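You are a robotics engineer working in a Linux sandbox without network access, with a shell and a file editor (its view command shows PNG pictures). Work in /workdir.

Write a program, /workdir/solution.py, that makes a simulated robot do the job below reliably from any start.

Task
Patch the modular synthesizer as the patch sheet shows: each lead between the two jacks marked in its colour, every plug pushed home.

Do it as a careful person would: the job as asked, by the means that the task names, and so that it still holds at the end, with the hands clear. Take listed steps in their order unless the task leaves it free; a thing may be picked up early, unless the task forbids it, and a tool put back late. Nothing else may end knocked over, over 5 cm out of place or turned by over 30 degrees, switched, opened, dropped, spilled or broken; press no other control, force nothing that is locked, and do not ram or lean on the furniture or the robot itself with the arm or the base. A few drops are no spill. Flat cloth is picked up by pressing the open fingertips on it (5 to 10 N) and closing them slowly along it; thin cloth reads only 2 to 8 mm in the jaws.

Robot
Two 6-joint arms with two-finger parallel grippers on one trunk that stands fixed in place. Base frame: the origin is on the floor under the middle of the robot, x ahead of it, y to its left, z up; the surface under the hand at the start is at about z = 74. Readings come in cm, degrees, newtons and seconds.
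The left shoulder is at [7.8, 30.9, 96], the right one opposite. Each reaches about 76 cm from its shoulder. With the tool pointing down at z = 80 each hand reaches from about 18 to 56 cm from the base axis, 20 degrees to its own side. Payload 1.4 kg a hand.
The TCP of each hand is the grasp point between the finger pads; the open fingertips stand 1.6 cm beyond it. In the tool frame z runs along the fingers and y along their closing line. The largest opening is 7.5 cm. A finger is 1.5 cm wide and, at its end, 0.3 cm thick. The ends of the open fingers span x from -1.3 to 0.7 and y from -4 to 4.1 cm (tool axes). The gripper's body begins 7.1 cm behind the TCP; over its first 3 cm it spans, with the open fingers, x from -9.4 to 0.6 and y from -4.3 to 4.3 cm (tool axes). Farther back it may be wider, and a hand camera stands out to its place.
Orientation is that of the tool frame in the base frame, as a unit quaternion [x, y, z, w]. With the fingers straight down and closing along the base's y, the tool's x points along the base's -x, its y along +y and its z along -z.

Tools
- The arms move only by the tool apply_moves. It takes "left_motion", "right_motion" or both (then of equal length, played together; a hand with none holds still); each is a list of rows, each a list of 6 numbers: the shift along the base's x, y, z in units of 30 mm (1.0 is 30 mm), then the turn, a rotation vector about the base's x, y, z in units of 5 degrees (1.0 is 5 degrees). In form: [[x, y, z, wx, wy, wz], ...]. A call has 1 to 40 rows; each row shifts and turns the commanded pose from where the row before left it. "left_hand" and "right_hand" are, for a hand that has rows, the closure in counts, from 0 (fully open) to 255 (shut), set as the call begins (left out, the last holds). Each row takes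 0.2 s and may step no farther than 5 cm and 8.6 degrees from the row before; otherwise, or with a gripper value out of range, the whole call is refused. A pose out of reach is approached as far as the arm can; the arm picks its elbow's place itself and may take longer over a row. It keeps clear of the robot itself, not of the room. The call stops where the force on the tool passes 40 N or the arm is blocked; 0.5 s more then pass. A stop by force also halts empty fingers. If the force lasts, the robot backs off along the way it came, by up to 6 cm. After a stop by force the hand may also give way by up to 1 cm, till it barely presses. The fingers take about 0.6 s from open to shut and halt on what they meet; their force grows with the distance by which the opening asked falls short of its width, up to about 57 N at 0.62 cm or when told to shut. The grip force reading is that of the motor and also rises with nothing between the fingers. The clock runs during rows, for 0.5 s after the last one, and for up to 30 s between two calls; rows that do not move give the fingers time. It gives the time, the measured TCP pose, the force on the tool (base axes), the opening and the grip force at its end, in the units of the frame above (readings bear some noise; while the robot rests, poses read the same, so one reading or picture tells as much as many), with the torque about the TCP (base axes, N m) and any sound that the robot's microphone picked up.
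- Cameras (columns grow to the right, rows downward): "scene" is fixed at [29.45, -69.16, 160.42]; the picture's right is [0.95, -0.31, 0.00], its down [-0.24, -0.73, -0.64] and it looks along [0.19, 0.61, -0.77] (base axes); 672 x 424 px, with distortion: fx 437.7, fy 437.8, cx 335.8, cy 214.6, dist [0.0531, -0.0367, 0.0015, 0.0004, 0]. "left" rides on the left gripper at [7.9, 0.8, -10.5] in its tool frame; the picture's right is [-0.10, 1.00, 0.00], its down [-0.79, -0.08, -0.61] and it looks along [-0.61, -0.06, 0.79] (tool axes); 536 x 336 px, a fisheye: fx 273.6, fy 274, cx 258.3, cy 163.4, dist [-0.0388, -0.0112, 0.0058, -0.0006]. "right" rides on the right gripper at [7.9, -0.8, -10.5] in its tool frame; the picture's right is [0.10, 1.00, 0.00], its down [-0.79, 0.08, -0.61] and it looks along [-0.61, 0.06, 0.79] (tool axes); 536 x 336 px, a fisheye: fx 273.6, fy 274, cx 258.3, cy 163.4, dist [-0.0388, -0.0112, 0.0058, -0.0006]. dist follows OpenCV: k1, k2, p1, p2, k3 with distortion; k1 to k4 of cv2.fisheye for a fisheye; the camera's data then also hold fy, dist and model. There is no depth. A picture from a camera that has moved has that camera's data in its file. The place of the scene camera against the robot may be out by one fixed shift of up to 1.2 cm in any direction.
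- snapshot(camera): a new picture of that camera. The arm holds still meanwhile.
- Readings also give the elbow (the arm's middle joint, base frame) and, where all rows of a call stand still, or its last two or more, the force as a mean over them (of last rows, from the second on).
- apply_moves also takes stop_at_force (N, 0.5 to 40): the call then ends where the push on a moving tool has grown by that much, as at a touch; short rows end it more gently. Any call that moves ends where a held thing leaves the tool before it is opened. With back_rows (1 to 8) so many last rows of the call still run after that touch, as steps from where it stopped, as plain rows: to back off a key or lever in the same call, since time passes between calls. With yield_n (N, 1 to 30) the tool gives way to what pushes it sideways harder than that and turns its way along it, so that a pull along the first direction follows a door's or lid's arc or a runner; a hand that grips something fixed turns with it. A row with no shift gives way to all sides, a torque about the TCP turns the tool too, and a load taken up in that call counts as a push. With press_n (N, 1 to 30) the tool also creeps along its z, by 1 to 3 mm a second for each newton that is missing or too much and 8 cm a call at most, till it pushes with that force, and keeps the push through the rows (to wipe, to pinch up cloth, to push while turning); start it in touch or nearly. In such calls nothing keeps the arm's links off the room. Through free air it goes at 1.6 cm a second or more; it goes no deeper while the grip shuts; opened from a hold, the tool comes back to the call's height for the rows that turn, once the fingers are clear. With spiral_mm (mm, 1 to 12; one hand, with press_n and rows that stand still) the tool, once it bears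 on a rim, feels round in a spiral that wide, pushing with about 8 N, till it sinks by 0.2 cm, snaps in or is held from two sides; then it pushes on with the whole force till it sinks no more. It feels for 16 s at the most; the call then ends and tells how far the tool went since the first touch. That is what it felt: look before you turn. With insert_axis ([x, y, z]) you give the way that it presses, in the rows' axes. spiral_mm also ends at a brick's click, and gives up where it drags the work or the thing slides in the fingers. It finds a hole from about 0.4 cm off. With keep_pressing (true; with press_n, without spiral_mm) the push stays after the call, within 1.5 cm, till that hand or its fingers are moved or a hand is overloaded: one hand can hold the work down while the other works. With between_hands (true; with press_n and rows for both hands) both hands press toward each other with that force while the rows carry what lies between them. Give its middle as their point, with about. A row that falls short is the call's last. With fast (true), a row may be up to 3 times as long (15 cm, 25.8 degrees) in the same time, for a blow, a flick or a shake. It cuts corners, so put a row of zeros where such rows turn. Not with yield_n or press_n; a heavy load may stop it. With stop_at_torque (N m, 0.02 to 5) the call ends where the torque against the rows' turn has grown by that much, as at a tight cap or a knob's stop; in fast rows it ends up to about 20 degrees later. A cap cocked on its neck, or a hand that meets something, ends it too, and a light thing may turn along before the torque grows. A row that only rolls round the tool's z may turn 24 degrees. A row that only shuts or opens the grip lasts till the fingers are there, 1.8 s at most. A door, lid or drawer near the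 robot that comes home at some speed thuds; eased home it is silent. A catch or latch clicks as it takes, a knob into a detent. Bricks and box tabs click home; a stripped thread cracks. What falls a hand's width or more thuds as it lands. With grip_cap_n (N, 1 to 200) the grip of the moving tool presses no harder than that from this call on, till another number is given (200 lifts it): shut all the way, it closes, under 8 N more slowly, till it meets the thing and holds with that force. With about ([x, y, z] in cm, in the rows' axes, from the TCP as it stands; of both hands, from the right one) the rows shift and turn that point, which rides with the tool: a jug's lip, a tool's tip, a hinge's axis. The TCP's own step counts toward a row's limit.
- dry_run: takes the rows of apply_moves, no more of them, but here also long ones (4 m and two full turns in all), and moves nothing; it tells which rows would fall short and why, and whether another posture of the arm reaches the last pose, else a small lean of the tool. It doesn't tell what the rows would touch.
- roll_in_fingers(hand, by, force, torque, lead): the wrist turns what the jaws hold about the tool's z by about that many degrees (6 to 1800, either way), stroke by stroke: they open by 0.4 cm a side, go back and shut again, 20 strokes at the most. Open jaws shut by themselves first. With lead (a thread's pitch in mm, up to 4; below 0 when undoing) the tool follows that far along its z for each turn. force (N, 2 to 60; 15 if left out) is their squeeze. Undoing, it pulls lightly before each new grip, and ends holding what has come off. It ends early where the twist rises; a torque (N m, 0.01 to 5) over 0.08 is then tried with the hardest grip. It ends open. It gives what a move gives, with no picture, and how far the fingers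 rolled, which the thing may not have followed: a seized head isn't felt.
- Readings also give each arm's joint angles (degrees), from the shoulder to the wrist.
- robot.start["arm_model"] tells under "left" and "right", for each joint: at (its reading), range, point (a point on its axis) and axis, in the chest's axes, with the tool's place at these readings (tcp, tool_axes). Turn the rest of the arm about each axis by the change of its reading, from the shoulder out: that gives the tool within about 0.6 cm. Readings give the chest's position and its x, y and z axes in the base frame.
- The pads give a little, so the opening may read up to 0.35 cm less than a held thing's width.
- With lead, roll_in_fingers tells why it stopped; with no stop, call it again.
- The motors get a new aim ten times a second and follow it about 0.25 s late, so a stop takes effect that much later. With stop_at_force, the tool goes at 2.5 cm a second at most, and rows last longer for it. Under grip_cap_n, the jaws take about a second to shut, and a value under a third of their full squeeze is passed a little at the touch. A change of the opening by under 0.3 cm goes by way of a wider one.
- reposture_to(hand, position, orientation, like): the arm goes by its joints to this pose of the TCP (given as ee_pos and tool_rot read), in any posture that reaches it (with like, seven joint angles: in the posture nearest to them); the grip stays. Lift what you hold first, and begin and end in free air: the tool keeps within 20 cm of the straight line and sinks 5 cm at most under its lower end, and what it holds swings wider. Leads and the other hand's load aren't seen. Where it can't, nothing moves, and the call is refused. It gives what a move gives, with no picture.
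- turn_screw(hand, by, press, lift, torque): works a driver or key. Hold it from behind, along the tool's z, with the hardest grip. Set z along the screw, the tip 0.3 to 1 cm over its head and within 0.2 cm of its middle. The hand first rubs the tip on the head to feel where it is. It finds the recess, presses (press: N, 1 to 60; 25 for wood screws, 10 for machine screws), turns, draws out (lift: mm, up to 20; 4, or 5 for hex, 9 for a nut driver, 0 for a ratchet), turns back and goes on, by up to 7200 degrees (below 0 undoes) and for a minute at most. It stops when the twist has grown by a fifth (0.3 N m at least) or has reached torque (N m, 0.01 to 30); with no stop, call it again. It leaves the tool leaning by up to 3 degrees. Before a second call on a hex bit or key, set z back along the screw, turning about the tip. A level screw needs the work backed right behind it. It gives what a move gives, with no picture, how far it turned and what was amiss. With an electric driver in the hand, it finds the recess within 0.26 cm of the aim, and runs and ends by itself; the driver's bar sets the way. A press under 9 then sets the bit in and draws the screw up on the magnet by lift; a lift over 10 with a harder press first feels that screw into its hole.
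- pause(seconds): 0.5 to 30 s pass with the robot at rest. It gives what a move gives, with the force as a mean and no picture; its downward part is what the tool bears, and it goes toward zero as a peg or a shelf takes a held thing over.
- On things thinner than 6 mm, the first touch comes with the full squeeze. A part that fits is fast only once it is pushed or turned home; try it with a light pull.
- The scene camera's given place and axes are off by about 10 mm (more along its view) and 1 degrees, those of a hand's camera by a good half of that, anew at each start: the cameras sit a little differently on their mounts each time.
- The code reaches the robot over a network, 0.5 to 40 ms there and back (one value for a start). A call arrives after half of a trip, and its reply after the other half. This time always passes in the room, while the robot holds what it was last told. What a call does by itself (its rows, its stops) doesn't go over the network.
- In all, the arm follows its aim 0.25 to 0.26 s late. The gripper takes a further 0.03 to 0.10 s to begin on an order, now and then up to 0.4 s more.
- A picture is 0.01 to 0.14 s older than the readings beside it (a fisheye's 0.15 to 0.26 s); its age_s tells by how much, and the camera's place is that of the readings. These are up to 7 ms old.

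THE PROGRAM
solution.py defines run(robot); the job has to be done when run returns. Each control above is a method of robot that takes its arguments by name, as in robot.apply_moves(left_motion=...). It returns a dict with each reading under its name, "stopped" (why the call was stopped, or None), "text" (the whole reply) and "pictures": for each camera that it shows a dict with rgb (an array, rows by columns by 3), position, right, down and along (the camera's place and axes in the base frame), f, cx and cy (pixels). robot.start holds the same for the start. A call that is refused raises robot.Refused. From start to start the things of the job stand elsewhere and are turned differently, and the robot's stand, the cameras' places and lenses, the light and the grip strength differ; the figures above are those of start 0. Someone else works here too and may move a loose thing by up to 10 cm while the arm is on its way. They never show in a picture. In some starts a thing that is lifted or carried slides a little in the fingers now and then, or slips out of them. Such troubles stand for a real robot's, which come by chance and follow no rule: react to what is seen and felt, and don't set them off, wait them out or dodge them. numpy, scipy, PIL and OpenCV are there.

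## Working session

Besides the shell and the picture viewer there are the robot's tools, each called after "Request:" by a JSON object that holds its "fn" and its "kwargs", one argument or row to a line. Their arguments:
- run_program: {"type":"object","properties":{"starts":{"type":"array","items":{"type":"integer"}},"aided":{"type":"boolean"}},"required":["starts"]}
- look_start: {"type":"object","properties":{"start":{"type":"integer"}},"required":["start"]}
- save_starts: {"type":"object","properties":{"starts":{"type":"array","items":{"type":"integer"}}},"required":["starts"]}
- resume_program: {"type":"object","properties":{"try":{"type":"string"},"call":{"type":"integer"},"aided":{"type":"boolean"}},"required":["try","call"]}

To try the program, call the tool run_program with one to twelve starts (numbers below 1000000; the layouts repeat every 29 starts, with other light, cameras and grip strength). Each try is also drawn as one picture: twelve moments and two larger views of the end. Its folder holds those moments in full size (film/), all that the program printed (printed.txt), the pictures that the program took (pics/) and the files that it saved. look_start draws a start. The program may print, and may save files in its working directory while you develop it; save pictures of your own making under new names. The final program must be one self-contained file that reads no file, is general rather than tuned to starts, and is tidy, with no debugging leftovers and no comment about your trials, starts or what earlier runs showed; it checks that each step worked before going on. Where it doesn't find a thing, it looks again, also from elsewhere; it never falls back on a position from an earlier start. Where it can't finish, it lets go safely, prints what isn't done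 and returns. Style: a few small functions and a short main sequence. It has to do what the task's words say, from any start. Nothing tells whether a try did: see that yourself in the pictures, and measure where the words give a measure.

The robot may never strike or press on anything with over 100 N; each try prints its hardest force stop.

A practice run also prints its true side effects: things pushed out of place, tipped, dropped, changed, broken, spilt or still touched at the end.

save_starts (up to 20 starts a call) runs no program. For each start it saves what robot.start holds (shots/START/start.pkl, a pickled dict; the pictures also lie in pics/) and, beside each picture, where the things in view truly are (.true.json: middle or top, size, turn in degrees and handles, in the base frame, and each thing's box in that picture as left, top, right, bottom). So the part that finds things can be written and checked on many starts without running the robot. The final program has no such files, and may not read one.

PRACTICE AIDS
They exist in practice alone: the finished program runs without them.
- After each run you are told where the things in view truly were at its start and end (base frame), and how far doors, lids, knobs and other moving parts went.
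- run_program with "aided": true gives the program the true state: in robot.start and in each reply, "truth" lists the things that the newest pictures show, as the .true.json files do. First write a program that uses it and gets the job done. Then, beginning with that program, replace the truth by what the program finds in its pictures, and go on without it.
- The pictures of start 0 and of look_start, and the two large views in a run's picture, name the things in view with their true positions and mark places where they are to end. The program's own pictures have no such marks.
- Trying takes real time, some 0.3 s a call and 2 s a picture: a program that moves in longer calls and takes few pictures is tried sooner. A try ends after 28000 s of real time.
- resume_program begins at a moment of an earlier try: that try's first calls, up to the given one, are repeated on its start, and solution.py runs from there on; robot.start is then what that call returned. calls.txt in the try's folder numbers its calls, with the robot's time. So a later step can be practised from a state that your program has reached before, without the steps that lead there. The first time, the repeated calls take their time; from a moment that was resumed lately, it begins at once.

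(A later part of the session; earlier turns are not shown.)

```bash
cd /workdir && cat src/6_fetch.py src/5_bench.py
```

```text
# ---------------------------------------------------------------- fetching a plug

def grasp_pose(pitch):
    """The tool on a lying plug, with the fingertips just on the ground beside it."""
    reach = 1.6 * np.cos(np.radians(pitch)) + 0.7 * np.sin(np.radians(abs(pitch)))
    return tool_at(((34 - pitch) / 40, 0, reach - RADIUS - 0.1), pitch)


PICK_PITCH, WIDE, LOOSE, CAGE = 48, 3.2, 2.4, 1.8
CARRY_GRASP, PUSH_GRASP = shift(0.95, 0, 0.2) @ grasp_pose(PICK_PITCH), shift(0.9, 0, 0.1) @ grasp_pose(66)


def approach(pitch, roll, yaw=0, along=0, back=0):
    """The poses by which the hand comes down on a lying plug (plug axes): two to look from, and two to land by.

    A hand that takes the plug askew swings round from even more askew.
    """
    grasp, swing = shift(0, 0, abs(roll) / 60) @ grasp_pose(pitch), 30 * np.sin(np.radians(yaw))
    poses = tool_at((-pitch / 8, 0, 10), 0.63 * pitch), tool_at((-back, 0, 5.5), 0.83 * pitch), shift(0, 0, 1.8) @ grasp, grasp
    return [shift(along + 1.25, 0, 0) @ turn(roll, 0, 0) @ turn(0, 0, yaw + more * swing) @ shift(-1, 0, 0) @ pose
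            for pose, more in zip(poses, (2, 1, 0, 0))]


def socket(panel, jack, roll):
    """The frame at the mouth of a jack, its x pointing in."""
    return panel @ shift(*JACKS[jack]) @ turn(0, 0, 90) @ turn(0, 90, 0) @ turn(roll, 0, 0)


def seated(mouth, depth, lean=0):
    """The pose of a plug whose tip is so deep in a jack."""
    return mouth @ shift(depth, 0, 0) @ turn(0, -lean, 0) @ shift(-TIP, 0, 0)


def find_plug(bench, colour):
    """Look for a loose plug of a colour, first where its lead lay. Gives the view and the plug's pose."""
    places, found = bench.places.get(colour, []), []
    side = np.sign(bench.aside(places[0])) if places else 1
    for ahead, aside in ((9, 32), (0, 24), (-6, 0), (8, 46), (-10, 20), (0, -26), (12, -36)):
        view = bench.look_at(ahead, aside * side)
        spots = [(score, plug) for score, plug in (spot_plugs(view, colour, bench.panel) if view else [])
                 if score > LIKELY and sum(distance(plug, place) < 2.5 for place in bench.tried) < 3]
        dbg("lookout", colour, bench.busy.side, len(spots), v=view)  #DBG
        if any(score > SURE for score, _ in spots):
            found = [(1, view, pair_of(bench, [spot for spot in spots if spot[0] > SURE])[0])]
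            break
        found += [(score, view, plug) for score, plug in spots]
    if not found:
        raise Lost(f"no loose {colour} plug is to be seen")
    _, view, plug = max(found, key=lambda spot: spot[0])
    bench.tried.append(plug)
    return view, plug


def can_pick(bench, arm, plug, poses, opening, margin):
    """Whether an arm can go through an approach with a margin. A margin below zero lets it pass among the loops."""
    tools = [plug @ pose for pose in poses]
    return (all(bench.clearance(tool, opening) > margin and (margin < 0 or bench.off_loops(tool) > margin) for tool in tools)
            and arm.reaches(tools[-1]) and arm.reaches(*tools[:2], margin=2))


def roll_at(bench, arm, jack):
    """The roll about a jack's axis with which an arm can put a plug in, leaning it a little; None if there is none."""
    for roll, lean in sorted(product(range(0, -61 * arm.outward, -5 * arm.outward), (-2, 1, 4)), key=lambda pair: abs(pair[0]) + 5 * pair[1]):
        mouth = socket(bench.panel, jack, roll)
        if arm.reaches(*(seated(mouth, depth, lean) @ CARRY_GRASP for depth in (-1, 1)), seated(mouth, HOME) @ PUSH_GRASP):
            return roll
    return None


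def plan(bench, plug, routes, margin=0.3, yaws=np.arange(-30, 31, 7.5)):
    """The route (arm, jack, roll) that suits a plug as it lies, and the approach and opening to pick it up with; or None."""
    ways, options = sorted((2 * abs(roll) + abs(yaw), roll, yaw) for roll in range(-10, 11, 5) for yaw in yaws), []
    for arm in {arm for arm, _, _ in routes}:
        back = 2 * ramp(norm(plug[:2, 3] - arm.points[0, :2]), 30, 40)
        for cost, roll, yaw in ways:
            way = approach(PICK_PITCH, roll, yaw, min(abs(yaw) / 50, 0.3), back), WIDE + abs(yaw) / 30
            if can_pick(bench, arm, plug, *way, margin):
                stretch = max(70 - arm.solve(plug @ way[0][-1])[2], 0)
                cost += 2 * stretch + 4 * (arm is not bench.busy) + 50 * (arm is bench.failed)
                options += [(cost + abs(route[2]) + 8 * distance(plug, socket(bench.panel, route[1], 0)), route, *way)
                            for route in routes if route[0] is arm]
                _WAY[id(way[0])] = (roll, round(yaw))  #DBG
                break
    dbg("plan", apply(inv(bench.level), plug[:3, 3]), heading(plug[:, 0]), [(round(cost), arm.side, int(jack), roll, _WAY[id(poses)]) for cost, (arm, jack, roll), poses, _ in options])  #DBG
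    return min(options, key=lambda option: option[0])[1:] if options else None


def free_side(view, plug):
    """1 or -1 if another lead lies against one flank of a plug, so that a finger has to come down between them; else 0."""
    leads, flank = np.max([view.tint(colour) for colour in HUES], axis=0), np.mgrid[0.3:2.4:0.3, 1.3:2:0.2, :1].reshape(3, -1).T
    left, right = (sample(leads, view.project(apply(plug, flank * (1, side, 1)))).mean() > 0.45 for side in (1, -1))
    dbg("flanks", *(sample(leads, view.project(apply(plug, flank * (1, side, 1)))).mean() for side in (1, -1)))  #DBG
    return int(right) - int(left)


def pick(bench, arm, colour, plug, poses, opening):
    """Come down on a plug by sight and grasp it."""
    arm.move(shift(0, 0, 9) @ plug @ poses[0], plug @ poses[0], opening=opening)
    doubt = spread(0.3, 1, 0.4, 0.5, 3, 8)
    for reach, onward, touch in ((2, poses[1:2], None), (1, poses[2:], 0.5)):
        view = bench.look(arm)
        plug, doubt, share, _ = fit_lying(view, colour, plug, doubt + spread(0.1, 0.1, 0.1, 0.3, 0.5, 0.5), reach)
        dbg("plug", share, plug[:3, 3], difference(plug, lying(plug))[3:], heading(plug[:, 0]), v=view, plug=plug, tool=arm.pose, colour=colour)  #DBG
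        if share < 0.55:
            raise Trouble(f"the {colour} plug is not where it was")
        landing = lying(plug) @ shift(0, free_side(view, plug) * min(opening / 2 - 0.8, 0.8), 0)
        arm.move(*(landing @ pose for pose in onward), pace=2, touch=touch)
    grasp_plug(arm, colour, lying(plug) @ poses[-1])


def grasp_plug(arm, colour, tool):
    """Narrow the fingers about a plug, settle them on the ground, and shut them."""
    for below in (0.3, 0.9, 1.4):
        arm.move(shift(0, 0, -below) @ tool, opening=CAGE, touch=0.5)
        if (arm.pose - tool)[2, 3] < 0.25:
            break
    arm.picked_at = arm.pose
    arm.grip(0)
    if not arm.holds_plug(by_barrel=False):
        raise Trouble(f"the fingers missed the {colour} plug")


def lay_down(arm, tool):
    """Carry the held plug to a pose of the tool on the ground, and let it go between the fingers."""
    lifted = at_height(arm.pose, max(arm.pose[2, 3], tool[2, 3] + min(2 + distance(tool, arm.pose) / 2, 20)))
    arm.move(*straight(arm.pose, lifted, 3), at_height(tool, lifted[2, 3]), shift(0, 0, 1.5) @ tool, tool, pace=2, touch=0.5)
    arm.grip(CAGE)


def free_spots(bench, view, colour, plug):
    """Places on a plug's mat to lay it, best first: near, clear of other leads, new, and with its stiff lead little turned or stretched."""
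    others = np.max([view.tint(other) for other in HUES if other != colour], axis=0)
    footprint = np.mgrid[-6:7:0.5, -2.5:2.6:0.5, :1].reshape(3, -1).T
    side, skew = bench.aside(bench.places.get(colour, [plug])[0]), heading((inv(bench.level) @ plug)[:, 0])
    places = [place for places in bench.places.values() for place in places if bench.aside(place) * side > 0]
    spots = [shift(*place[:3, 3]) @ frame(bench.level[:3, :3]) @ shift(-back, 0, 0) @ turn(0, 0, share * skew)
             for place, back, share in product(places, (1, 4, 8, 11), (1, 0.5, 0))]
    return sorted(spots, key=lambda spot: distance(spot, plug) + abs(difference(spot, plug)[5]) / 6
                  + 3 * sum(max(distance(spot, socket(bench.panel, jack, 0)) - 28, 0) for jack in bench.jacks_with(colour))
                  + 200 * sample(others, view.project(apply(spot, footprint))).mean()
                  + 6 * sum(distance(spot, place) < 4 for place in bench.tried[:-1]))


def awkward_grasp(bench, plug, spot, arms):
    """The plainest way to take a plug from above and lay it on a spot: arm, approach, and the turn that it is laid with."""
    for margin, pitches in ((0.3, (20, 0, -15)), (-0.2, (-15, 0, 20))):
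        for along, arm, yaw, roll, pitch in product((0, 1, 1.9, 4), arms, (0, 180), (0, 10, -10, 20, -20, 30, -30), pitches):
            poses = approach(pitch, roll, yaw, along)
            if can_pick(bench, arm, plug, poses, LOOSE, margin):
                for twist in (0, 35, -35, 70, -70):
                    if can_pick(bench, arm, spot @ turn(0, 0, twist), poses[-1:], LOOSE, 0.3):
                        dbg("relay", arm.side, "margin", margin, "along", along, "yaw", yaw, "roll", roll, "pitch", pitch, "twist", twist, spot[:3, 3], heading(spot[:, 0]))  #DBG
                        return arm, poses, twist
    raise Trouble("no hand gets at a plug")


def lay_better(bench, view, colour, plug, routes):
    """Move an awkward plug to where it can be fetched. Gives its route if it is then in the hand.

    Its lead would pull it back, so the fingers stay about it while they turn to their new grasp.
    """
    for spot in free_spots(bench, view, colour, plug):
        choice = plan(bench, spot, routes, margin=1.5, yaws=[0])
        if choice:
            break
    else:
        raise Trouble(f"there is no place to fetch the {colour} plug from")
    route, (*_, regrasp), _ = choice
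    arm, poses, twist = awkward_grasp(bench, plug, spot, sorted(bench.arms, key=lambda arm: arm is not route[0]))
    pick(bench, bench.take(arm), colour, plug, poses, LOOSE)
    laid, by_barrel = spot @ turn(0, 0, twist) @ poses[-1], arm.holds_plug()
    lay_down(arm, laid)
    view = bench.look(arm)
    fits = [fit_plug(view, colour, spot @ turn(0, 0, skew), spread(1, 0.5, 0.1, 0.5, 1, 20), 1.5, arm) for skew in range(-32, 33, 8)]
    plug, _, share, _ = max(fits, key=lambda fit: fit.closeness)
    tool = spot @ shift(*apply(inv(spot) @ plug, (0.7, 0, 0))[:2] - (0.7, 0), 0) @ regrasp
    dbg("laid", share, difference(plug, spot), v=view, tool=arm.pose, plug=plug, colour=colour, width=arm.width)  #DBG
    if share < 0.6 or not by_barrel or arm is not route[0] or abs(difference(tool, laid)[5]) > 30:
        arm.grip(WIDE)
        back_off(arm)
        return None
    arm.move(*straight(laid, tool, 4), pace=1, touch=1)
    grasp_plug(arm, colour, tool)
    return route


def fetch(bench, colour, routes):
    """Get a plug into a hand that can put it in a jack. Gives its route, or None if it has only been moved."""
    view, plug = find_plug(bench, colour)
    choice = plan(bench, plug, routes)
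    if choice is None:
        return lay_better(bench, view, colour, plug, routes)
    route, poses, opening = choice
    pick(bench, bench.take(route[0]), colour, plug, poses, opening)
    return route


def back_off(arm):
    """Draw a hand back into free air, and steady its aim there."""
    away = shift(-3.4, 0, 4.9) @ arm.pose
    arm.move(away, at_height(away, max(away[2, 3], 95)), pace=2, touch=2.5)
    arm.renew_aim()


# ---------------------------------------------------------------- the bench

def hand_points(opening):
    """Points on the hull of the hand and its camera (tool axes)."""
    corners = [(0.7, 1.6), (-0.4, 1.6), (-1.8, 0), (-4, -2.2), (-6, -3.7), (-9.4, -4.5), (-9.4, -18), (0.7, -18), (0.7, -7), (0.7, 1.6)]
    x, z = np.vstack([np.linspace(start, end, 8) for start, end in zip(corners, corners[1:])]).T
    y = np.where(z < -4.4, 4.3, opening / 2 + np.interp(z, [-4, -2, 0, 1.6], [1.97, 1.1, 0.52, 0.3]))
    camera = list(product((7, 10), (-2.5, 2.5), (-13, -10)))
    return np.vstack([np.c_[x, side * y, z] for side in (-1, -0.5, 0, 0.5, 1)] + [camera])


class Bench:
    """The two arms and the synthesizer between them. Only one arm is over the table's middle at a time."""

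    def __init__(self, robot):
        self.left, self.right = self.arms = Arm(robot, "left"), Arm(robot, "right")
        self.busy, self.failed, self.panel, self.level = self.right, None, None, None
        self.places, self.tried, self.plugged, self.home, self.troubles = {}, [], {}, [], 0

    def park(self, arm):
        arm.move(tool_at((25, 52 * arm.outward, 100), 5, 25 * arm.outward), pace=4.5)

    def take(self, arm):
        if arm is not self.busy:
            self.park(self.busy)
        self.busy = arm
        return arm

    def set_panel(self, seen, tcp):
        """Fix where the panel stands, from how it looks from a hand whose place is read better than its tilt."""
        level = seen @ inv(board_at((0, 0, 0), PANEL_SLOPE, 0))
        turned = turn(0, 0, heading(level[:, 0]))
        x, y, _ = tcp - apply(turned @ inv(level), tcp)
        self.level = shift(x, y, 0) @ turned
        self.panel = self.level @ board_at((0, 0, PANEL_HEIGHT), PANEL_SLOPE, 0)
        dbg("panel", self.panel[:3, 3], heading(self.level[:, 0]), panel=self.panel)  #DBG

    def locate(self, arm, view, search):
        """Correct an arm and its view by the panel, if that is seen. The view's panel is where it then seems to be.

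        The modules look much alike, so a search also tries the panel one module to either side.
        """
        count, seen, doubt = (0, None, None) if self.panel is None else PANEL.fit(view, self.panel, 3 if search else 1.5)
        enough = 18 - len(self.plugged) // 2 if search else 10
        if search and count < enough:
            count, seen, doubt = PANEL.search(view)
        if search:
            count, seen, doubt = PANEL.best_fit(view, [seen @ shift(x, 0, 0) for x in (0, -MODULE, MODULE)], 1)
        dbg("  marks", count)  #DBG
        view.panel = self.panel
        if count < enough:
            return False
        if self.panel is None:
            self.set_panel(seen, arm.pose[:3, 3])
        hand = inv(seen) @ arm.pose
        _, slope = linearise(lambda change: difference(inv(nudge(change)) @ hand, hand), np.zeros(6))
        if not arm.correct(self.panel @ hand, slope @ doubt @ slope.T):
            if not search or count < enough + 4:
                return False
            self.set_panel(seen, arm.pose[:3, 3])
        view.pose, view.panel = arm.pose @ arm.mount, arm.pose @ inv(hand)
        return True

    def look(self, arm, search=False):
        view = View(arm.snapshot(), arm.pose @ arm.mount)
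        view.located = self.locate(arm, view, search)
        return view

    def look_at(self, ahead, aside):
        """Look down at a place on the table, given from the middle of the panel's lower row, with a hand that can."""
        for pitch, arm in product((10, 15, 20, 25, 30), (self.busy, *self.arms)):
            pose = tool_at(apply(self.level, (ahead - 23 * np.tan(np.radians(pitch + 18)), aside, 99)), pitch)
            if arm.reaches(pose):
                self.take(arm).move(pose, opening=7.5)
                return self.look(arm, search=True)
        return None

    def clearance(self, tool, opening, plugs=True):
        """How far the hand is from the robot's own base plate, the case, its knobs and (if asked) the plugs in its panel."""
        points = apply(tool, hand_points(opening))
        (x, y, z), ahead = apply(inv(self.panel), points).T, apply(inv(self.level), points)[:, 0]
        boxes = [(points[:, 0] - PLATE_EDGE - 0.5, points[:, 2] - PLATE_TOP - 1),
                 (np.abs(x) - CASE_HALF_WIDTH, z - 0.3, -3 - ahead, ahead - 18),
                 (np.abs(x) - 16, z - 1.6, -z, np.abs(y - 11.9) - 1.3),
                 (np.abs(x) - 17, z - 5, -z, np.abs(y - 2.3) - 3.3)]
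        return min(np.max(box, axis=0).min() for box in boxes[:3 + plugs])

    def off_loops(self, tool):
        """How far the hand's camera, which would hook them, is from the loops of the leads that are in at both ends."""
        ahead, aside, z = apply(inv(self.level) @ tool, (8.5, 0, -11.3))
        loops = [JACKS[jacks] for jacks in map(self.jacks_with, HUES) if len(jacks) == 2]
        return min((max(abs(aside + x.mean()) - np.ptp(x) / 2 - 2.7, z - 90 - y.max() / 2, ahead - 3, y.min() - LOOP - ahead)
                    for x, y, _ in map(np.transpose, loops)), default=np.inf)

    def jacks_with(self, colour):
        return [jack for jack, plug in self.plugged.items() if plug == colour]

    def aside(self, pose):
        """How far to the left of the panel's middle something is."""
        return apply(inv(self.level), pose[:3, 3])[1]


def survey(bench, arm):
    """Find the camera's true place on a hand, and the panel from there."""
    middle = 12 if bench.panel is None else bench.panel[1, 3]
    for x, aside, pitch in ((28, 0, 10), (22, 14, 5), (33, 4, 15), (20, 6, 5), (30, 26, 10), (26, 36, 10)):
        y = arm.outward * (max(arm.outward * middle, -2) + aside)
        bench.take(arm).move(tool_at((x, y, 99), pitch), opening=7.5)
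        arm.pictures.append(arm.snapshot())
        mount = fit_mount(arm.pictures, arm.mount)
        if mount is not None:
            arm.mount = mount
            if bench.locate(arm, View(arm.pictures[-1], arm.pose @ mount), search=True):
                return
    raise Hopeless(f"the {arm.side} hand does not find the panel")


def read_patch(bench):
    """Read the sheet that stands behind the synthesizer."""
    arm = bench.take(bench.left)
    for ahead, aside, pitch in ((7, 3, 48), (5, 10, 52), (10, 14, 55), (8, -6, 55), (3, 20, 42), (12, 6, 42)):
        pose = tool_at(apply(bench.level, (ahead, aside, 107)), pitch)
        if arm.reaches(pose):
            arm.move(pose)
            patch = read_sheet(View(arm.snapshot(), arm.pose @ arm.mount))
            if patch:
                return patch
    raise Hopeless("the patch sheet cannot be read")


def find_leads(bench):
    """Note where the plugs of each colour lie on the mats beside the synthesizer."""
    views = [bench.look_at(9, 32 * side) for side in (-1, 1)]
    for view in views: dbg("lookout", "all", bench.busy.side, 0, v=view)  #DBG
    for colour in HUES:
        spots = [spot for view in views if view for spot in spot_plugs(view, colour, bench.panel) if spot[0] > SURE]
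        if spots:
            bench.places[colour] = pair_of(bench, spots)
    dbg("places", {colour: [apply(inv(bench.level), plug[:3, 3])[:2].round().tolist() for plug in plugs] for colour, plugs in bench.places.items()})  #DBG


def pair_of(bench, spots):
    """The best of some spotted plugs, with any beside it. The inner one comes first."""
    _, best = max(spots, key=lambda spot: spot[0])
    return sorted((plug for _, plug in spots if distance(plug, best) < 6), key=lambda plug: abs(bench.aside(plug)))
```

```bash
cd /workdir && cat src/1_geometry.py src/3_plugs.py src/dbg.py
```

```text
"""Patch a modular synthesizer as its patch sheet shows. Lengths are in cm, angles in degrees.

Poses are 4 x 4 frames. A board (the panel or the sheet) has x along its rows of jacks, y up its
slope and z out of its face. A plug has its origin in the middle of the barrel's rear face, x toward
the tip and z toward the hand.
"""
from collections import namedtuple
from contextlib import suppress
from itertools import product

import cv2
import numpy as np
from numpy.linalg import inv, norm
from scipy.ndimage import map_coordinates
from scipy.spatial.transform import Rotation

# The instrument
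MODULE = 5.8
JACKS = np.array([((column - 5.5) * MODULE / 2, y, 0) for y, columns in
                  ((0, (0, 2, 3, 4, 6, 7, 10, 11)), (4.6, (0, 1, 2, 5, 6, 8, 9, 11))) for column in columns])
KNOBS = np.array([((module - 2.5) * MODULE, 11.9, 0) for module in range(6)])
SCREWS = np.array([(x + side, y, 0) for x in KNOBS[:, 0] for side in (-2, 2) for y in (-2, 16.8)])
PANEL_SLOPE, PANEL_HEIGHT, CASE_HALF_WIDTH = 35, 80.0, 18.8
SHEET_SLOPE, SHEET_HEIGHT, SHEET_SCALE = 60, 83.5, np.array([1.12, 0.97, 1])
TABLE, MAT, MAT_EDGE = 74.0, 74.9, 21

# The leads: a plug's radius, how far its boot, coloured barrel and tip reach along it, how deep the tip goes in,
# and how far a loop stands out from its jacks
RADIUS, BOOT, BARREL, TIP, HOME, LOOP = 0.7, -1.2, 3.05, 6.6, 3.1, 24
HUES = {"red": (3, 11), "orange": (24, 10), "yellow": (52, 15),
        "green": (122, 32), "blue": (221, 22), "purple": (288, 28)}

# The arms: which readings are real joints, by how much friction makes each trail its aim, and N m per radian
JOINTS = [0, 1, 3, 4, 5, 6]
DRAG = np.array([0.3, 1.15, 0.85, 0.65, 0.55, 0.6])
STIFFNESS = np.array([80, 80, 80, 15, 12, 10])
STRAIGHTEST_ELBOW = 24  # an arm stretched further follows its rows badly

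# The plate that the arms stand on
PLATE_EDGE, PLATE_TOP = 16, 86


class Trouble(Exception):
    """A step did not work."""


class Stopped(Trouble):
    """An arm did not get to the end of its move."""


class Lost(Trouble):
    """A plug is nowhere to be seen."""


class Hopeless(Exception):
    """The job cannot go on."""


# ---------------------------------------------------------------- frames

def frame(rotation, origin=(0, 0, 0)):
    pose = np.eye(4)
    pose[:3, :3], pose[:3, 3] = rotation, origin
    return pose


def shift(x, y, z):
    return frame(np.eye(3), (x, y, z))


def turn(x, y, z):
    """The frame turned by a rotation vector."""
    return frame(cv2.Rodrigues(np.radians([x, y, z]))[0])


def rotation_vector(pose):
    return Rotation.from_matrix(pose[:3, :3]).as_rotvec(degrees=True)


def apply(pose, points):
    return np.asarray(points, float) @ pose[:3, :3].T + pose[:3, 3]


def tool_at(point, pitch, yaw=0):
    """The tool at a point, its fingers leaning forward from straight down by the pitch."""
    return shift(*point) @ turn(0, 0, yaw) @ turn(0, 180 - pitch, 0)


def board_at(point, slope, yaw):
    return shift(*point) @ turn(0, 0, yaw - 90) @ turn(slope, 0, 0)


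def at_height(pose, z):
    return shift(0, 0, z - pose[2, 3]) @ pose


def distance(pose, other):
    return norm((pose - other)[:3, 3])


def heading(direction):
    return np.degrees(np.arctan2(direction[1], direction[0]))


def ramp(value, start, end):
    return np.clip((value - start) / (end - start), 0, 1)


def nudge(change):
    """The frame for three shifts and three turns."""
    return shift(*change[:3]) @ turn(*change[3:])


def difference(pose, expected):
    """The three shifts and three turns that lead from an expected pose to a pose."""
    between = inv(expected) @ pose
    return np.r_[between[:3, 3], rotation_vector(between)]


def straight(start, end, count):
    """Poses in even steps from one pose to another."""
    return [start @ nudge(step / count * difference(end, start)) for step in range(1, count + 1)]


def spread(*deviations):
    """The covariance of quantities with these standard deviations."""
    return np.diag(np.square(deviations))


def linearise(function, at):
    value = function(at)
    return value, np.transpose([(function(at + step) - value) * 1000 for step in np.eye(len(at)) / 1000])


def adjust(pose, misfit, expected, doubt):
    """Make a pose's misfit least, heedless of outliers, given where it is expected and with what covariance.

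    Gives the pose and its covariance.
    """
    for _ in range(5):
        miss, slope = linearise(lambda change: misfit(pose @ nudge(change)), np.zeros(6))
        weighted = slope.T / (1 + miss ** 2)
        covariance = inv(weighted @ slope + inv(doubt))
        pose = pose @ nudge(-covariance @ (weighted @ miss + inv(doubt) @ difference(pose, expected)))
    return pose, covariance



# ---------------------------------------------------------------- the plugs

SURE, LIKELY = 0.87, 0.66  # scores of a spotted plug
Fit = namedtuple("Fit", "pose doubt share closeness")


def tilt_of(plug):
    """By how much a plug points downward."""
    return -np.degrees(np.arcsin(plug[2, 0]))


def lying(plug):
    """A plug's frame without roll. It is level unless the plug's lead clearly holds its rear up."""
    return shift(*plug[:3, 3]) @ turn(0, 0, heading(plug[:, 0])) @ turn(0, max(tilt_of(plug) - 4, 0), 0)


def plug_pattern(angle, step):
    """Weights that add up to 1 on a barrel lying at this heading, and to less on any other shape."""
    x, y = np.meshgrid(*[np.arange(-3, 3.001, step)] * 2)
    along, across = apply(turn(0, 0, -angle), np.stack([x, y, 0 * x], -1)).transpose(2, 0, 1)[:2]
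    across = np.abs(across)
    parts = ((1.0, (np.abs(along) < 1.4) & (across < 0.55)), (0.3, (np.abs(along + 2.3) < 0.5) & (across < 0.2)),
             (-1.0, (np.abs(along) < 2.4) & (np.abs(across - 1.3) < 0.3)), (-0.6, (np.abs(along - 2.5) < 0.5) & (across < 0.8)))
    return sum(weight * part / part.sum() for weight, part in parts).astype(np.float32) / 1.3


def spot_plugs(view, colour, panel, step=0.15):
    """The score and pose of the plugs of a colour that lie flat in a view, off the synthesizer."""
    x, y = np.meshgrid(np.arange(-30, 22, step) + panel[0, 3], np.arange(-32, 32, step) + view.eye[1])
    places = np.stack([x, y, 0 * x + MAT + RADIUS], -1)
    flat = cv2.remap(view.tint(colour), view.project(places).astype(np.float32), None, cv2.INTER_LINEAR)
    eye, ends = apply(inv(panel), view.eye), apply(inv(panel), places)
    crossing = eye + (ends - eye) * (eye[2] / (eye[2] - ends[..., 2:]))
    hidden = (np.abs(crossing[..., 0]) < CASE_HALF_WIDTH + 0.5) & (np.maximum(crossing[..., 1], ends[..., 1] + 3) > -3)
    angles = np.arange(-180, 180, 10)
    scores = np.array([cv2.filter2D(flat, -1, plug_pattern(angle, step)) for angle in angles])
    best, plugs = scores.max(0) * ~hidden * (np.abs(ends[..., 0]) < 56), []
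    while best.max() > 0.5 and len(plugs) < 6:
        row, column = np.unravel_index(best.argmax(), best.shape)
        middle = places[row, column]
        plug = shift(*middle) @ turn(0, 0, angles[scores[:, row, column].argmax()]) @ shift(-BARREL / 2, 0, 0)
        drop = (MAT - TABLE) * ramp(abs(ends[row, column, 0]), MAT_EDGE + 0.8, MAT_EDGE - 0.4)
        grounded = shift(*drop * (middle - view.eye) / (view.eye - middle)[2]) @ plug
        fit = fit_plug(view, colour, grounded, spread(0.7, 0.7, 0.05, 0.5, 0.5, 8), 0.5)
        plugs.append((0.3 * best.max() + 0.7 * fit.share, lying(fit.pose) if fit.share > 0.6 else grounded))
        dbg("spot", colour, best.max(), fit.share, places[row, column], heading(plug[:, 0]))  #DBG
        cv2.line(best, *(np.int32((apply(plug, (x, 0, 0)) - places[0, 0])[:2] / step).tolist() for x in (-1.5, 4.5)), 0, round(2.4 / step))
    return plugs


def barrel_outline(view, plug):
    """Points of the barrel (plug axes) that make its outline in a view, and the outline's direction."""
    eye = apply(inv(plug), view.eye)
    facing, limb = np.arctan2(eye[2], eye[1]), np.arccos(min(RADIUS / norm(eye[1:]), 1))
    rear = 2 * np.pi - limb if eye[0] < 0 else -limb
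    parts = [np.linspace(start, end, count + 2)[1:-1] for start, end, count in (
        ((0, -limb), (BARREL, -limb), 9), ((BARREL, -limb), (BARREL, limb), 13),
        ((BARREL, limb), (0, limb), 9), ((0, limb), (0, rear), 15))]
    parts = [np.c_[x, RADIUS * np.cos(facing + angle), RADIUS * np.sin(facing + angle)] for x, angle in map(np.transpose, parts)]
    return np.vstack(parts), np.vstack([np.gradient(part, axis=0) for part in parts])


def centre_plug(view, tint, plug, reach):
    """Shift a plug across the line of sight, by up to the reach, onto the best patch of its colour."""
    outline = view.project(apply(plug, barrel_outline(view, plug)[0]))
    middle = apply(plug, (BARREL / 2, 0, 0))
    pixel, size = view.project(middle), view.focal[0] / norm(middle - view.eye)
    half, reach = int(np.abs(outline - pixel).max() + 0.6 * size), int(reach * size) + 1
    inside = cv2.fillConvexPoly(np.zeros((2 * half + 1,) * 2, np.uint8), cv2.convexHull(np.int32(outline - pixel + half + 0.5)), 1)
    gap = cv2.distanceTransform(1 - inside, cv2.DIST_L2, 3)
    around = (gap > 1) & (gap < 0.4 * size)
    patch = cv2.getRectSubPix(tint, (2 * (half + reach) + 1,) * 2, pixel.tolist())
    score = cv2.matchTemplate(patch, np.float32(inside / inside.sum() - around / around.sum()), cv2.TM_CCORR)
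    score -= 0.1 * ((np.indices(score.shape) - reach) ** 2).sum(0) / reach ** 2
    found = pixel + np.array(np.unravel_index(score.argmax(), score.shape))[::-1] - reach
    return shift(*view.eye + view.rays(found) * norm(middle - view.eye) - middle) @ plug, score.max()


def behind_fingers(view, points, tool, opening):
    """Which points the fingers hide in a view."""
    rays = points[:, None] + np.linspace(0, 0.5, 40)[:, None] * (view.eye - points[:, None])
    x, y, z = np.moveaxis(apply(inv(tool), rays), -1, 0)
    within = np.abs(np.abs(y) - opening / 2 - 0.3) < 0.3 + 0.15 * ramp(norm(rays - points[:, None], axis=2), 0, 1)
    return (within & (x < 0.85) & (z < 1.75) & (z < x + 2.2)).any(1)


def fit_plug(view, colour, expected, doubt, reach, arm=None, pale=False):
    """Fit a plug's pose to its outline. The share is the part of the visible outline that fits; the closeness ranks rival fits.

    Blur changes the outline's size, so that counts fully only close by, in an arm's fingers.
    """
    image, tint = view.rgb - 0.7 * view.rgb.mean(2, keepdims=True), view.tint(colour, 4, pale)
    plug, score = centre_plug(view, tint, expected, reach)

    def gaps(pose):
        """How far the outline lies outside the edges, apart from its excess all round, and that excess."""
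        pixels = view.gaps(apply(pose, points), edges, normals)
        excess = 0 if arm else 0.9 * np.average(pixels, weights=weight ** 2 + 1e-6)
        return pixels - excess, np.clip(excess, -1.5, 1.5)

    excess = 0
    for reach in (4, 3, 2, 1.5):
        points, along = barrel_outline(view, plug)
        pixels = view.project(apply(plug, points))
        normals = normals_of(view.project(apply(plug, points + 0.01 * along)) - pixels)
        normals *= np.sign(((pixels - pixels.mean(0)) * normals).sum())
        edges, contrast = find_edges(image, pixels - excess * normals, normals, reach, tint)
        boot = view.project(apply(plug, np.linspace((-0.3, 0, 0), (BOOT - 0.5, 0, 0), 12)))
        size = view.focal[0] / norm(plug[:3, 3] - view.eye)
        free = (points[:, 0] > 0) | (norm(pixels[:, None] - boot, axis=2).min(1) > 0.45 * size)
        if arm:
            free &= ~behind_fingers(view, apply(plug, points), arm.pose, arm.width)
        length = norm(view.project(apply(plug, points + along)) - pixels, axis=1)
        visible = ramp(length, 0, 2) * free
        weight = ramp(contrast, 2, 8) * np.sqrt(visible) * 4 / reach
        plug, covariance = adjust(plug, lambda pose: weight * gaps(pose)[0], expected, doubt)
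        miss, excess = gaps(plug)
    found = (contrast > 5) & (score > 0.2)
    view.fit = (view.project(apply(plug, points)), edges, weight, miss, score, excess, normals, contrast, length, free, tint)  #DBG
    return Fit(plug, covariance, visible[found & (np.abs(miss) < 1.2)].sum() / (visible.sum() + 1),
               np.average(found * np.exp(-np.square(miss / 0.6)), weights=length * (1 + free)))


def fit_lying(view, colour, plug, doubt, reach):
    """Fit a loose plug, whose lead may hold its rear up."""
    guesses = [plug @ shift(BARREL, 0, tilt / 50) @ turn(0, tilt, 0) @ shift(-BARREL, 0, 0) for tilt in (0, 8, 16)]
    fits = [fit_plug(view, colour, guess, doubt, reach) for guess in guesses]
    return max(fits, key=lambda fit: fit.closeness - 0.01 * abs(tilt_of(fit.pose)))




# ---- development logging and replay
import pickle as _pk, time as _tm, glob as _gl, os as _os, traceback as _tb
_LOG = []; _OUT = [None]; _N = [0]; _REC = []; _WAY = {}
REPLAY = eval(_os.environ.get('REPLAY', 'None'))
def dbg(*a, **keep):
    f = lambda x: np.array2string(np.asarray(x), precision=2, suppress_small=True, max_line_width=200) if isinstance(x, np.ndarray) else ('%.2f' % x if isinstance(x, (float, np.floating)) else str(x))
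    print('[%d]' % _N[0], *map(f, a), file=_OUT[0], flush=True)
    if keep:
        _LOG.append((a[0], _N[0], {k: (dict(pose=v.pose, call=v.pic.get('call', 0), cam=v.pic.get('cam')) if isinstance(v, View) else v) for k, v in keep.items()}))
_vi = View.__init__
def _vinit(self, picture, *a, **k):
    _vi(self, picture, *a, **k); self.pic = picture
View.__init__ = _vinit
def _slim(r):
    return {**r, 'pictures': {c: {**p, 'rgb': cv2.imencode('.png', np.asarray(p['rgb'], np.uint8))[1]} for c, p in r['pictures'].items()}}
def _full(r):
    return {**r, 'pictures': {c: {**p, 'rgb': cv2.imdecode(p['rgb'], 1)} for c, p in r['pictures'].items()}}
def load_run(d):
    return _pk.load(open(d + '/log.pkl', 'rb')), _pk.load(open(d + '/rec.pkl', 'rb'))
def view_of(rec, v):
    return View(_full(rec[v['call']][2])['pictures'][v['cam']], v['pose'])
class EndOfReplay(BaseException): pass
class _Rec:
    def __init__(s, r):
        s._r = r; s._old = _pk.load(open(REPLAY[0] + '/rec.pkl', 'rb'))[:REPLAY[1] + 1] if REPLAY else []
        s.start = _full(s._old[0][2]) if REPLAY else r.start; s.Refused = r.Refused if r else ValueError
        for c, p in s.start['pictures'].items(): p.update(call=0, cam=c)
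        _REC.append(('start', {}, _slim(s.start))); s._warned = False
    def __getattr__(s, k):
        def call(**kw):
            _N[0] += 1
            if _N[0] < len(s._old):
                ok, okw, r = s._old[_N[0]]; r = _full(r)
                same = ok == k and okw.keys() == kw.keys() and all(np.shape(okw[x]) == np.shape(kw[x]) and (okw[x] == kw[x] or np.allclose(okw[x], kw[x], atol=.02)) for x in kw)
                if not same and not s._warned: dbg('  !! REPLAY DIVERGES', k, ok); s._warned = True
                if ok != k: raise EndOfReplay()
            elif s._r is None: raise EndOfReplay()
            else: r = getattr(s._r, k)(**kw)
            for c, p in r['pictures'].items(): p.update(call=_N[0], cam=c)
            _REC.append((k, kw, _slim(r)))
            extra = [l for l in r['text'].split('\n') if not l.startswith(('left_', 'right_', 'clock', 'chest', 'left joints', 'right joints', 'taken', 'stops so far'))]
            if extra or r.get('stopped'): dbg('  !!', k, r.get('stopped'), extra)
            if r.get('truth'): _LOG.append(('truth', _N[0], r['truth']))
            return r
        return call
if 'run' in globals():
    _run = run
    def run(robot):
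        _OUT[0] = open('dbg.txt', 'w'); t = _tm.time()
        try: _run(_Rec(robot))
        finally:
            print('real time %.0f s, cpu %.0f s' % (_tm.time() - t, _tm.process_time())); _pk.dump(_LOG, open('log.pkl', 'wb')); _pk.dump(_REC, open('rec.pkl', 'wb'))
```

```bash
cd /workdir && cat src/2_vision.py; cat build.py ed.py rp.sh; ls; ls runs | tail -40
```

```text
# ---------------------------------------------------------------- pictures

class View:
    """A picture from a hand's fisheye camera, with the camera's pose."""

    def __init__(self, picture, pose):
        self.rgb = np.asarray(picture["rgb"], np.float32)
        self.pose = pose
        self.focal = np.array([picture["f"], picture["fy"]])
        self.centre = np.array([picture["cx"], picture["cy"]])
        self.lens = np.r_[np.asarray(picture["dist"])[::-1], 1]

    @property
    def eye(self):
        return self.pose[:3, 3]

    def project(self, points):
        local = (points - self.eye) @ self.pose[:3, :3]
        off = np.hypot(local[..., 0], local[..., 1]) + 1e-9
        angle = np.arctan2(off, local[..., 2])
        scale = angle * np.polyval(self.lens, angle ** 2) / off
        return local[..., :2] * scale[..., None] * self.focal + self.centre

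    def rays(self, pixels):
        flat = (np.asarray(pixels, float) - self.centre) / self.focal
        angle = off = norm(flat, axis=-1, keepdims=True) + 1e-9
        for _ in range(8):
            angle = off / np.polyval(self.lens, angle ** 2)
        return np.concatenate([flat / off * np.sin(angle), np.cos(angle)], -1) @ self.pose[:3, :3].T

    def gaps(self, points, edges, normals):
        """By how many pixels points lie outside their edges."""
        return ((self.project(points) - edges) * normals).sum(1)

    def rectify(self, board, step, margin=0):
        """The picture redrawn on the plane of a board."""
        pixels = self.project(apply(board, board_grid(step, margin))).astype(np.float32)
        return cv2.remap(self.rgb, pixels, None, cv2.INTER_CUBIC)

    def tint(self, colour, slack=0, pale=False):
        """How surely (0 to 1) each pixel has a lead's hue, give or take the slack.

        Wood is as warm as some leads, so pale pixels such as highlights count only if asked.
        """
        hue, saturation, value = cv2.split(cv2.cvtColor(self.rgb, cv2.COLOR_RGB2HSV))
        middle, width = HUES[colour]
        off = np.abs((hue - middle + 180) % 360 - 180) - slack
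        least = np.interp(hue, [0, 12, 27, 60, 80, 330, 360], [0.5, 0.55, 0.68, 0.4, 0.27, 0.27, 0.5]) * (0.6 if pale else 1)
        return (ramp(off, width + 2, width - 2) * ramp(saturation, least - 0.04, least + 0.04)
                * ramp(saturation * value, 12, 24)).astype(np.float32)


def sample(image, pixels):
    if image.ndim == 3:
        return np.stack([sample(channel, pixels) for channel in cv2.split(image)], -1)
    return map_coordinates(image, [pixels[..., 1], pixels[..., 0]], order=1)


def peak_offset(before, at, after):
    return np.clip(0.5 * (before - after) / np.minimum(before - 2 * at + after, -1e-9), -1, 1)


def find_edges(image, pixels, normals, reach, tint=None):
    """The steepest fall (in a colour picture: change) along each normal, and its size.

    With a tint, an edge counts for more where the tint ends at it.
    """
    steps = np.arange(-reach - 0.75, reach + 0.8, 0.25)
    profile = sample(image, pixels[:, None] + steps[:, None] * normals[:, None])
    fall = profile[:, :-6] - profile[:, 6:]
    fall = cv2.GaussianBlur(norm(fall, axis=-1) if image.ndim == 3 else fall, (0, 1), 2)
    favour = 1
    if tint is not None:
        inner, outer = (sample(tint, pixels[:, None] + (steps[3:-3, None] + side) * normals[:, None]) for side in (-2, 2.5))
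        favour = (0.3 + inner) * (1.25 - outer)
    peaks = fall >= cv2.dilate(fall, np.ones((1, 3)))
    best = np.clip((fall * favour * peaks).argmax(1), 1, fall.shape[1] - 2)
    before, at, after = (fall[np.arange(len(best)), best + k] for k in (-1, 0, 1))
    found = steps[best + 3] + 0.25 * peak_offset(before, at, after)
    return pixels + found[:, None] * normals, np.where((at >= before) & (at >= after), at, 0)


def normals_of(tangents):
    return np.c_[tangents[:, 1], -tangents[:, 0]] / (norm(tangents, axis=1, keepdims=True) + 1e-12)


# ---------------------------------------------------------------- the camera on the hand

def finger_outline():
    """Points on the outline of the open fingers, and the outline's direction at them (tool axes)."""
    z = np.linspace(-3.5, 1.3, 16)
    back = np.c_[np.full(16, 0.7), 3.75 + np.interp(z, [-4, -2, 0, 1.6], [1.97, 1.09, 0.52, 0.29]), z]
    end = np.linspace((0.7, 3.97, 1.6), (0.7, 3.82, 1.6), 5)
    sole = np.linspace((0.45, 3.75, 1.6), (0, 3.75, 1.6), 4)
    z = np.linspace(1.3, -2, 14)
    front = np.c_[np.interp(z, [-2, 0, 1.6], [-3, -1.8, -0.41]), np.full(14, 3.75), z]
    parts = [(part * (1, side, 1), side) for side in (-1, 1) for part in (back, end, sole, front)]
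    return (np.vstack([part for part, _ in parts]),
            np.vstack([-side * np.gradient(part, axis=0) for part, side in parts]))


def fit_mount(pictures, nominal):
    """The camera's true pose on the hand, from the open fingers in its pictures; None if unclear."""
    view = View(pictures[0], nominal)
    darkness = 255 - np.max([np.mean(picture["rgb"], axis=2) for picture in pictures], axis=0).astype(np.float32)
    points, along = finger_outline()
    normals = normals_of(view.project(points + 0.01 * along) - view.project(points))
    shifts = np.mgrid[-1.5:1.6:0.15, -1.5:1.6:0.15, -1.5:1.6:0.15].reshape(3, -1).T
    pixels, soft = view.project(points + shifts[:, None]), cv2.GaussianBlur(darkness, (0, 0), 1)
    contrast = sample(soft, pixels - 1.5 * normals) - sample(soft, pixels + 1.5 * normals)
    hand = shift(*shifts[np.sqrt(np.maximum(contrast, 0)).sum(1).argmax()])
    for reach in (4, 2.5, 2):
        edges, contrast = find_edges(darkness, view.project(apply(hand, points)), normals, reach)
        hand, _ = adjust(hand, lambda pose: 2 * ramp(contrast, 2, 10) * view.gaps(apply(pose, points), edges, normals),
                         np.eye(4), spread(2, 2, 2, 0.3, 0.3, 0.3))
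    good = (contrast > 9) & (np.abs(view.gaps(apply(hand, points), edges, normals)) < 0.8)
    dbg("mount", hand[:3, 3], rotation_vector(hand), good.reshape(2, -1).mean(1))  #DBG
    return inv(hand) @ nominal if good.reshape(2, -1).mean(1).min() > 0.7 else None


# ---------------------------------------------------------------- the panel and the sheet

def board_grid(step, margin=0):
    x, y = np.meshgrid(np.arange(-21 - margin, 21.001 + margin, step), np.arange(-4 - margin, 19.001 + margin, step))
    return np.stack([x, y, 0 * x], -1)


class Board:
    """A flat face known by its marks: groups of (places, half the size of a mark, its discs' radius and brightness)."""

    def __init__(self, slope, height, *groups):
        self.slope, self.height = slope, height
        image = np.zeros(board_grid(0.05).shape[:2], np.float32)
        for places, _, discs in groups:
            for (x, y, _), (radius, brightness) in product(places, discs):
                cv2.circle(image, (round((x + 21) * 320), round((y + 4) * 320)), round(radius * 320), brightness, -1, shift=4)
        self.looks = {step: cv2.GaussianBlur(image, (0, 0), np.hypot(1.8, 6 * step))[::round(step * 20), ::round(step * 20)]
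                      for step in (0.05, 0.1)}
        self.marks = np.vstack([np.c_[places[:, :2].round(1), np.full(len(places), half)] for places, half, _ in groups])

    @staticmethod
    def patch(image, mark, step, margin=0):
        x, y, half = mark
        left, top, size = round((x + 21 - half) / step), round((y + 4 - half) / step), round(2 * (half + margin) / step) + 1
        return image[top:top + size, left:left + size]

    def match(self, view, pose, step, reach):
        """For each mark, how well its look matches at each shift within the reach."""
        image = view.rectify(pose, step, reach).min(2)
        return [cv2.matchTemplate(self.patch(image, mark, step, reach), self.patch(self.looks[step], mark, step),
                                  cv2.TM_CCOEFF_NORMED) for mark in self.marks]

    def fit(self, view, expected, reach):
        """Refine a pose that is off by up to the reach. Gives how many marks fit, the pose and its covariance."""
        votes = sum(cv2.dilate(np.maximum(score - 0.5, 0), np.ones((7, 7))) for score in self.match(view, expected, 0.1, reach))
        y, x = np.unravel_index(cv2.GaussianBlur(votes, (0, 0), 2).argmax(), votes.shape)
        board = expected @ shift(x * 0.1 - reach, y * 0.1 - reach, 0)
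        for step, reach, scale in ((0.1, 0.8, 3), (0.1, 0.5, 1), (0.05, 0.25, 0.3)):
            points, seen = [], []
            for (u, v, _), score in zip(self.marks, self.match(view, board, step, reach)):
                y, x = np.unravel_index(score.argmax(), score.shape)
                if score[y, x] > 0.7 and 0 < min(x, y) and max(x, y) < len(score) - 1:
                    points.append((u, v, 0))
                    seen.append((u + (x + peak_offset(*score[y, x - 1:x + 2])) * step - reach,
                                 v + (y + peak_offset(*score[y - 1:y + 2, x])) * step - reach, 0))
            if len(points) < 8:
                return 0, board, None
            pixels = view.project(apply(board, seen))
            board, doubt = adjust(board, lambda pose: (view.project(apply(pose, points)) - pixels).ravel() / scale,
                                  expected, spread(5, 5, 5, 6, 6, 6))
        return int((norm(view.project(apply(board, points)) - pixels, axis=1) < 0.7).sum()), board, doubt

    def best_fit(self, view, guesses, reach):
        return max((self.fit(view, guess, reach) for guess in guesses), key=lambda fit: fit[0])

    def search(self, view):
        """Find the board anywhere on the table by its jacks, and fit it."""
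        spots = np.zeros(view.rgb.shape[:2], np.float32)
        for size in (9, 11, 13, 17, 21, 27):
            padded = np.pad(view.rgb.min(2), size // 2, mode="edge")
            pattern = cv2.resize(self.patch(self.looks[0.05], self.marks[0], 0.05), (size, size), interpolation=cv2.INTER_AREA)
            spots = np.maximum(spots, cv2.matchTemplate(padded, pattern, cv2.TM_CCOEFF_NORMED))
        spots = cv2.GaussianBlur(cv2.dilate(ramp(spots, 0.55, 0.8), np.ones((5, 5))), (0, 0), 2)
        places = np.mgrid[20:95:0.8, -50:60:0.8, self.height:self.height + 1].reshape(3, -1).T
        guesses = []
        for yaw in range(-32, 33, 4):
            offsets = apply(board_at((0, 0, 0), self.slope, yaw), self.marks[:len(JACKS)] * (1, 1, 0))
            score = sample(spots, view.project(places[:, None] + offsets)).sum(1)
            guesses.append((score.max(), board_at(places[score.argmax()], self.slope, yaw)))
        guesses.sort(key=lambda guess: -guess[0])
        return self.best_fit(view, [pose for _, pose in guesses[:4]], 3)


PANEL = Board(PANEL_SLOPE, PANEL_HEIGHT, (JACKS, 1.1, [(0.85, 1), (0.4, -0.2)]), (SCREWS, 0.5, [(0.22, 1)]))
SHEET = Board(SHEET_SLOPE, SHEET_HEIGHT, (JACKS * SHEET_SCALE, 1.2, [(0.7, -1)]), (KNOBS * SHEET_SCALE, 1.9, [(1.3, -1)]))


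def read_sheet(view):
    """The two jacks that the sheet marks in each colour; None unless every jack on it is plain to see."""
    count, sheet, _ = SHEET.search(view)
    ring = np.array([(np.cos(angle), np.sin(angle), 0) for angle in np.arange(0, 6.2, np.pi / 6)])
    around, inside = (sample(view.rgb, view.project(apply(sheet, (JACKS * SHEET_SCALE)[:, None] + radius * ring))) for radius in (1.4, 0.35))
    paper = np.percentile(around, 75, axis=(0, 1)) + 1
    hue, saturation, value = cv2.cvtColor(np.float32([inside.mean(1) / paper]), cv2.COLOR_RGB2HSV)[0].T
    dbg("sheet", count, sheet[:3, 3], paper, hue.round(), saturation * value, np.median(around / paper, axis=(1, 2)))  #DBG
    if count < 12 or np.median(around / paper, axis=(1, 2)).min() < 0.6:
        return None
    marked = {}
    for jack in np.flatnonzero(saturation * value > 0.2):
        marked.setdefault(min(HUES, key=lambda colour: abs((hue[jack] - HUES[colour][0] + 180) % 360 - 180)), []).append(jack)
    return marked if marked and all(len(jacks) == 2 for jacks in marked.values()) else None

"""build.py [dev|final|extra.py] [run_dir call]"""
import glob,sys
src=''.join(open(f).read() for f in sorted(glob.glob('/workdir/src/[0-9]*.py')))
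mode=sys.argv[1] if len(sys.argv)>1 else 'dev'
dbg=open('/workdir/src/dbg.py').read()
open('/workdir/core.py','w').write(src+dbg)
if len(sys.argv)>2: dbg=dbg.replace("REPLAY = eval(_os.environ.get('REPLAY', 'None'))","REPLAY = ('/workdir/%s', %s)"%(sys.argv[2],sys.argv[3]))
if mode=='final': open('/workdir/solution.py','w').write(''.join(l for l in src.splitlines(True) if not l.rstrip().endswith('#DBG')).rstrip()+'\n')
elif mode=='dev': open('/workdir/solution.py','w').write(src+dbg)
else: open('/workdir/solution.py','w').write(src+open(mode).read()+dbg)
G,V,P,A,B,F,J=['/workdir/src/'+n for n in ('1_geometry.py','2_vision.py','3_plugs.py','4_arm.py','5_bench.py','6_fetch.py','7_job.py')]
def sub(f,a,b):
    s=open(f).read(); assert s.count(a)==1,(f,a,s.count(a)); open(f,'w').write(s.replace(a,b))
def func(f,name,new):
    """replace a top-level function (or method) by new text"""
    import re
    s=open(f).read(); m=re.search(r'^( *)def %s\('%name,s,re.M); ind=m[1]
    e=re.compile(r'^ {0,%d}\S'%len(ind),re.M).search(s,m.end()+1); end=e.start() if e else len(s)
    old=s[m.start():end]; tail=old[len(old.rstrip('\n')):]
    open(f,'w').write(s[:m.start()]+(new.strip('\n')+tail if new else '')+s[end:])
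#!/bin/bash
# rp.sh run N : offline replay with the present code
mkdir -p /workdir/tmp/rp; cd /workdir/tmp/rp; REPLAY="('/workdir/$1',$2)" python3 -c "
import sys; sys.path.insert(0,'/workdir')
import core
try: core.run(None)
except core.EndOfReplay: print('end')"
__pycache__
a1.py
a10.py
a11.py
a2.py
a3.py
a4.py
a5.py
a6.py
a7.py
a8.py
a9.py
build.py
core.py
core016.py
core029.py
core030.py
dev.py
ed.py
ev.py
final_033.py
final_034.py
lib.py
pics
pm.py
rod.py
rod2.py
rp.sh
runs
shots
show.py
solution.py
src
src_016
src_017
src_021
src_023
src_024
src_026
src_029
src_030
src_032
src_033
src_034
start0
summ.py
t1.py
t10.py
t11.py
t12.py
t13.py
t14.py
t15.py
t16.py
t17.py
t18.py
t19.py
t2.py
t20.py
t21.py
t22.py
t23.py
t24.py
t25.py
t26.py
t27.py
t28.py
t29.py
t3.py
t30.py
t31.py
t32.py
t33.py
t34.py
t35.py
t36.py
t37.py
t38.py
t39.py
t4.py
t40.py
t41.py
t42.py
t43.py
t44.py
t44b.py
t45.py
t46.py
t47.py
t48.py
t49.py
t5.py
t50.py
t51.py
t52.py
t53.py
t54.py
t55.py
t56.py
t57.py
t58.py
t59.py
t6.py
t60.py
t61.py
t62.py
t63.py
t64.py
t65.py
t66.py
t67.py
t68.py
t69.py
t7.py
t70.py
t71.py
t72.py
t73.py
t74.py
t75.py
t76.py
t77.py
t78.py
t79.py
t8.py
t80.py
t81.py
t82.py
t83.py
t84.py
t85.py
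t86.py
t87.py
t88.py
t89.py
t9.py
t90.py
tmp
tools.py
x1.py
x10.py
x11.py
x2.py
x3.py
x4.py
x5.py
x6.py
x7.py
x8.py
x9.py
030_start38
030_start41
030_start94
031_start24
032_start104
032_start202
032_start205
032_start210
032_start213
032_start223
032_start228
032_start229
032_start230
032_start24
032_start41
032_start94
033_start234
033_start235
033_start238
033_start239
033_start240
033_start242
033_start249
033_start252
033_start257
033_start258
033_start259
033_start268
034_start300
034_start301
034_start302
034_start303
034_start304
034_start305
034_start306
034_start307
034_start308
034_start309
034_start310
034_start311
```

```bash
cd /workdir && ls runs/034_start308 && cat runs/034_start308/printed.txt && sed -n 135,190p runs/034_start308/calls.txt | cut -c1-220; cat pm.py
```

```text
calls.txt
film
film.png
pics
printed.txt
solution.py
the right arm stopped short
Every lead is patched and home.
135 263.9 s snapshot
136 268.2 s apply_moves
137 268.2 s snapshot
138 271.1 s apply_moves
139 272.6 s apply_moves
140 275.4 s apply_moves
141 276.9 s apply_moves
142 278.8 s apply_moves
143 280.2 s apply_moves
144 281.5 s apply_moves
145 283.1 s apply_moves
146 284.6 s apply_moves
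147 287.3 s apply_moves
148 290.6 s apply_moves
149 290.6 s snapshot
150 292.8 s apply_moves
151 294.3 s apply_moves
152 298.5 s apply_moves
153 300.6 s apply_moves
154 302.6 s apply_moves
155 308.7 s apply_moves
156 316.5 s apply_moves
157 318.0 s apply_moves
158 322.2 s apply_moves
159 323.7 s apply_moves
160 325.2 s apply_moves
161 328.0 s apply_moves
162 328.7 s reposture_to
163 333.3 s apply_moves
164 336.6 s apply_moves
165 336.7 s snapshot
166 339.6 s apply_moves
167 339.6 s snapshot
168 343.4 s apply_moves
169 343.4 s snapshot
170 345.4 s apply_moves
171 347.0 s apply_moves
172 351.1 s apply_moves
173 352.7 s apply_moves
174 354.0 s apply_moves
175 355.5 s apply_moves
176 361.9 s apply_moves
177 363.4 s apply_moves
178 367.6 s apply_moves
179 369.2 s apply_moves
180 370.5 s apply_moves
181 372.9 s apply_moves
182 375.6 s apply_moves
183 379.9 s apply_moves
184 383.2 s apply_moves
185 383.3 s snapshot
186 387.4 s apply_moves
187 395.2 s apply_moves
188 395.2 s snapshot
189 397.5 s apply_moves
190 397.5 s snapshot
"""pm.py run from to [cols] [scale] : montage of a final-build run's pics by call number"""
import sys,glob,os,cv2
from tools import mont
d,a,b=sys.argv[1],int(sys.argv[2]),int(sys.argv[3])
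calls=[l.split() for l in open(d+'/calls.txt')]
snaps=[c for c in calls if c[3]=='snapshot']
fs=sorted(glob.glob(d+'/pics/*.png'),key=lambda f:int(os.path.basename(f).split('_')[0]))[3:]
ims=[]
for s,f in zip(snaps,fs):
    if a<=int(s[0])<=b:
        im=cv2.imread(f); cv2.putText(im,f'{s[0]} {s[1]}s {os.path.basename(f)[:-4]}',(3,14),0,0.5,(0,255,255),1); ims.append(im)
mont(ims,'tmp/m.png',int(sys.argv[4]) if len(sys.argv)>4 else 3,float(sys.argv[5]) if len(sys.argv)>5 else 1)
print('; '.join(f"{c[0]} {c[1]} {c[3][:4]}" for c in calls[a-1:b]))
```

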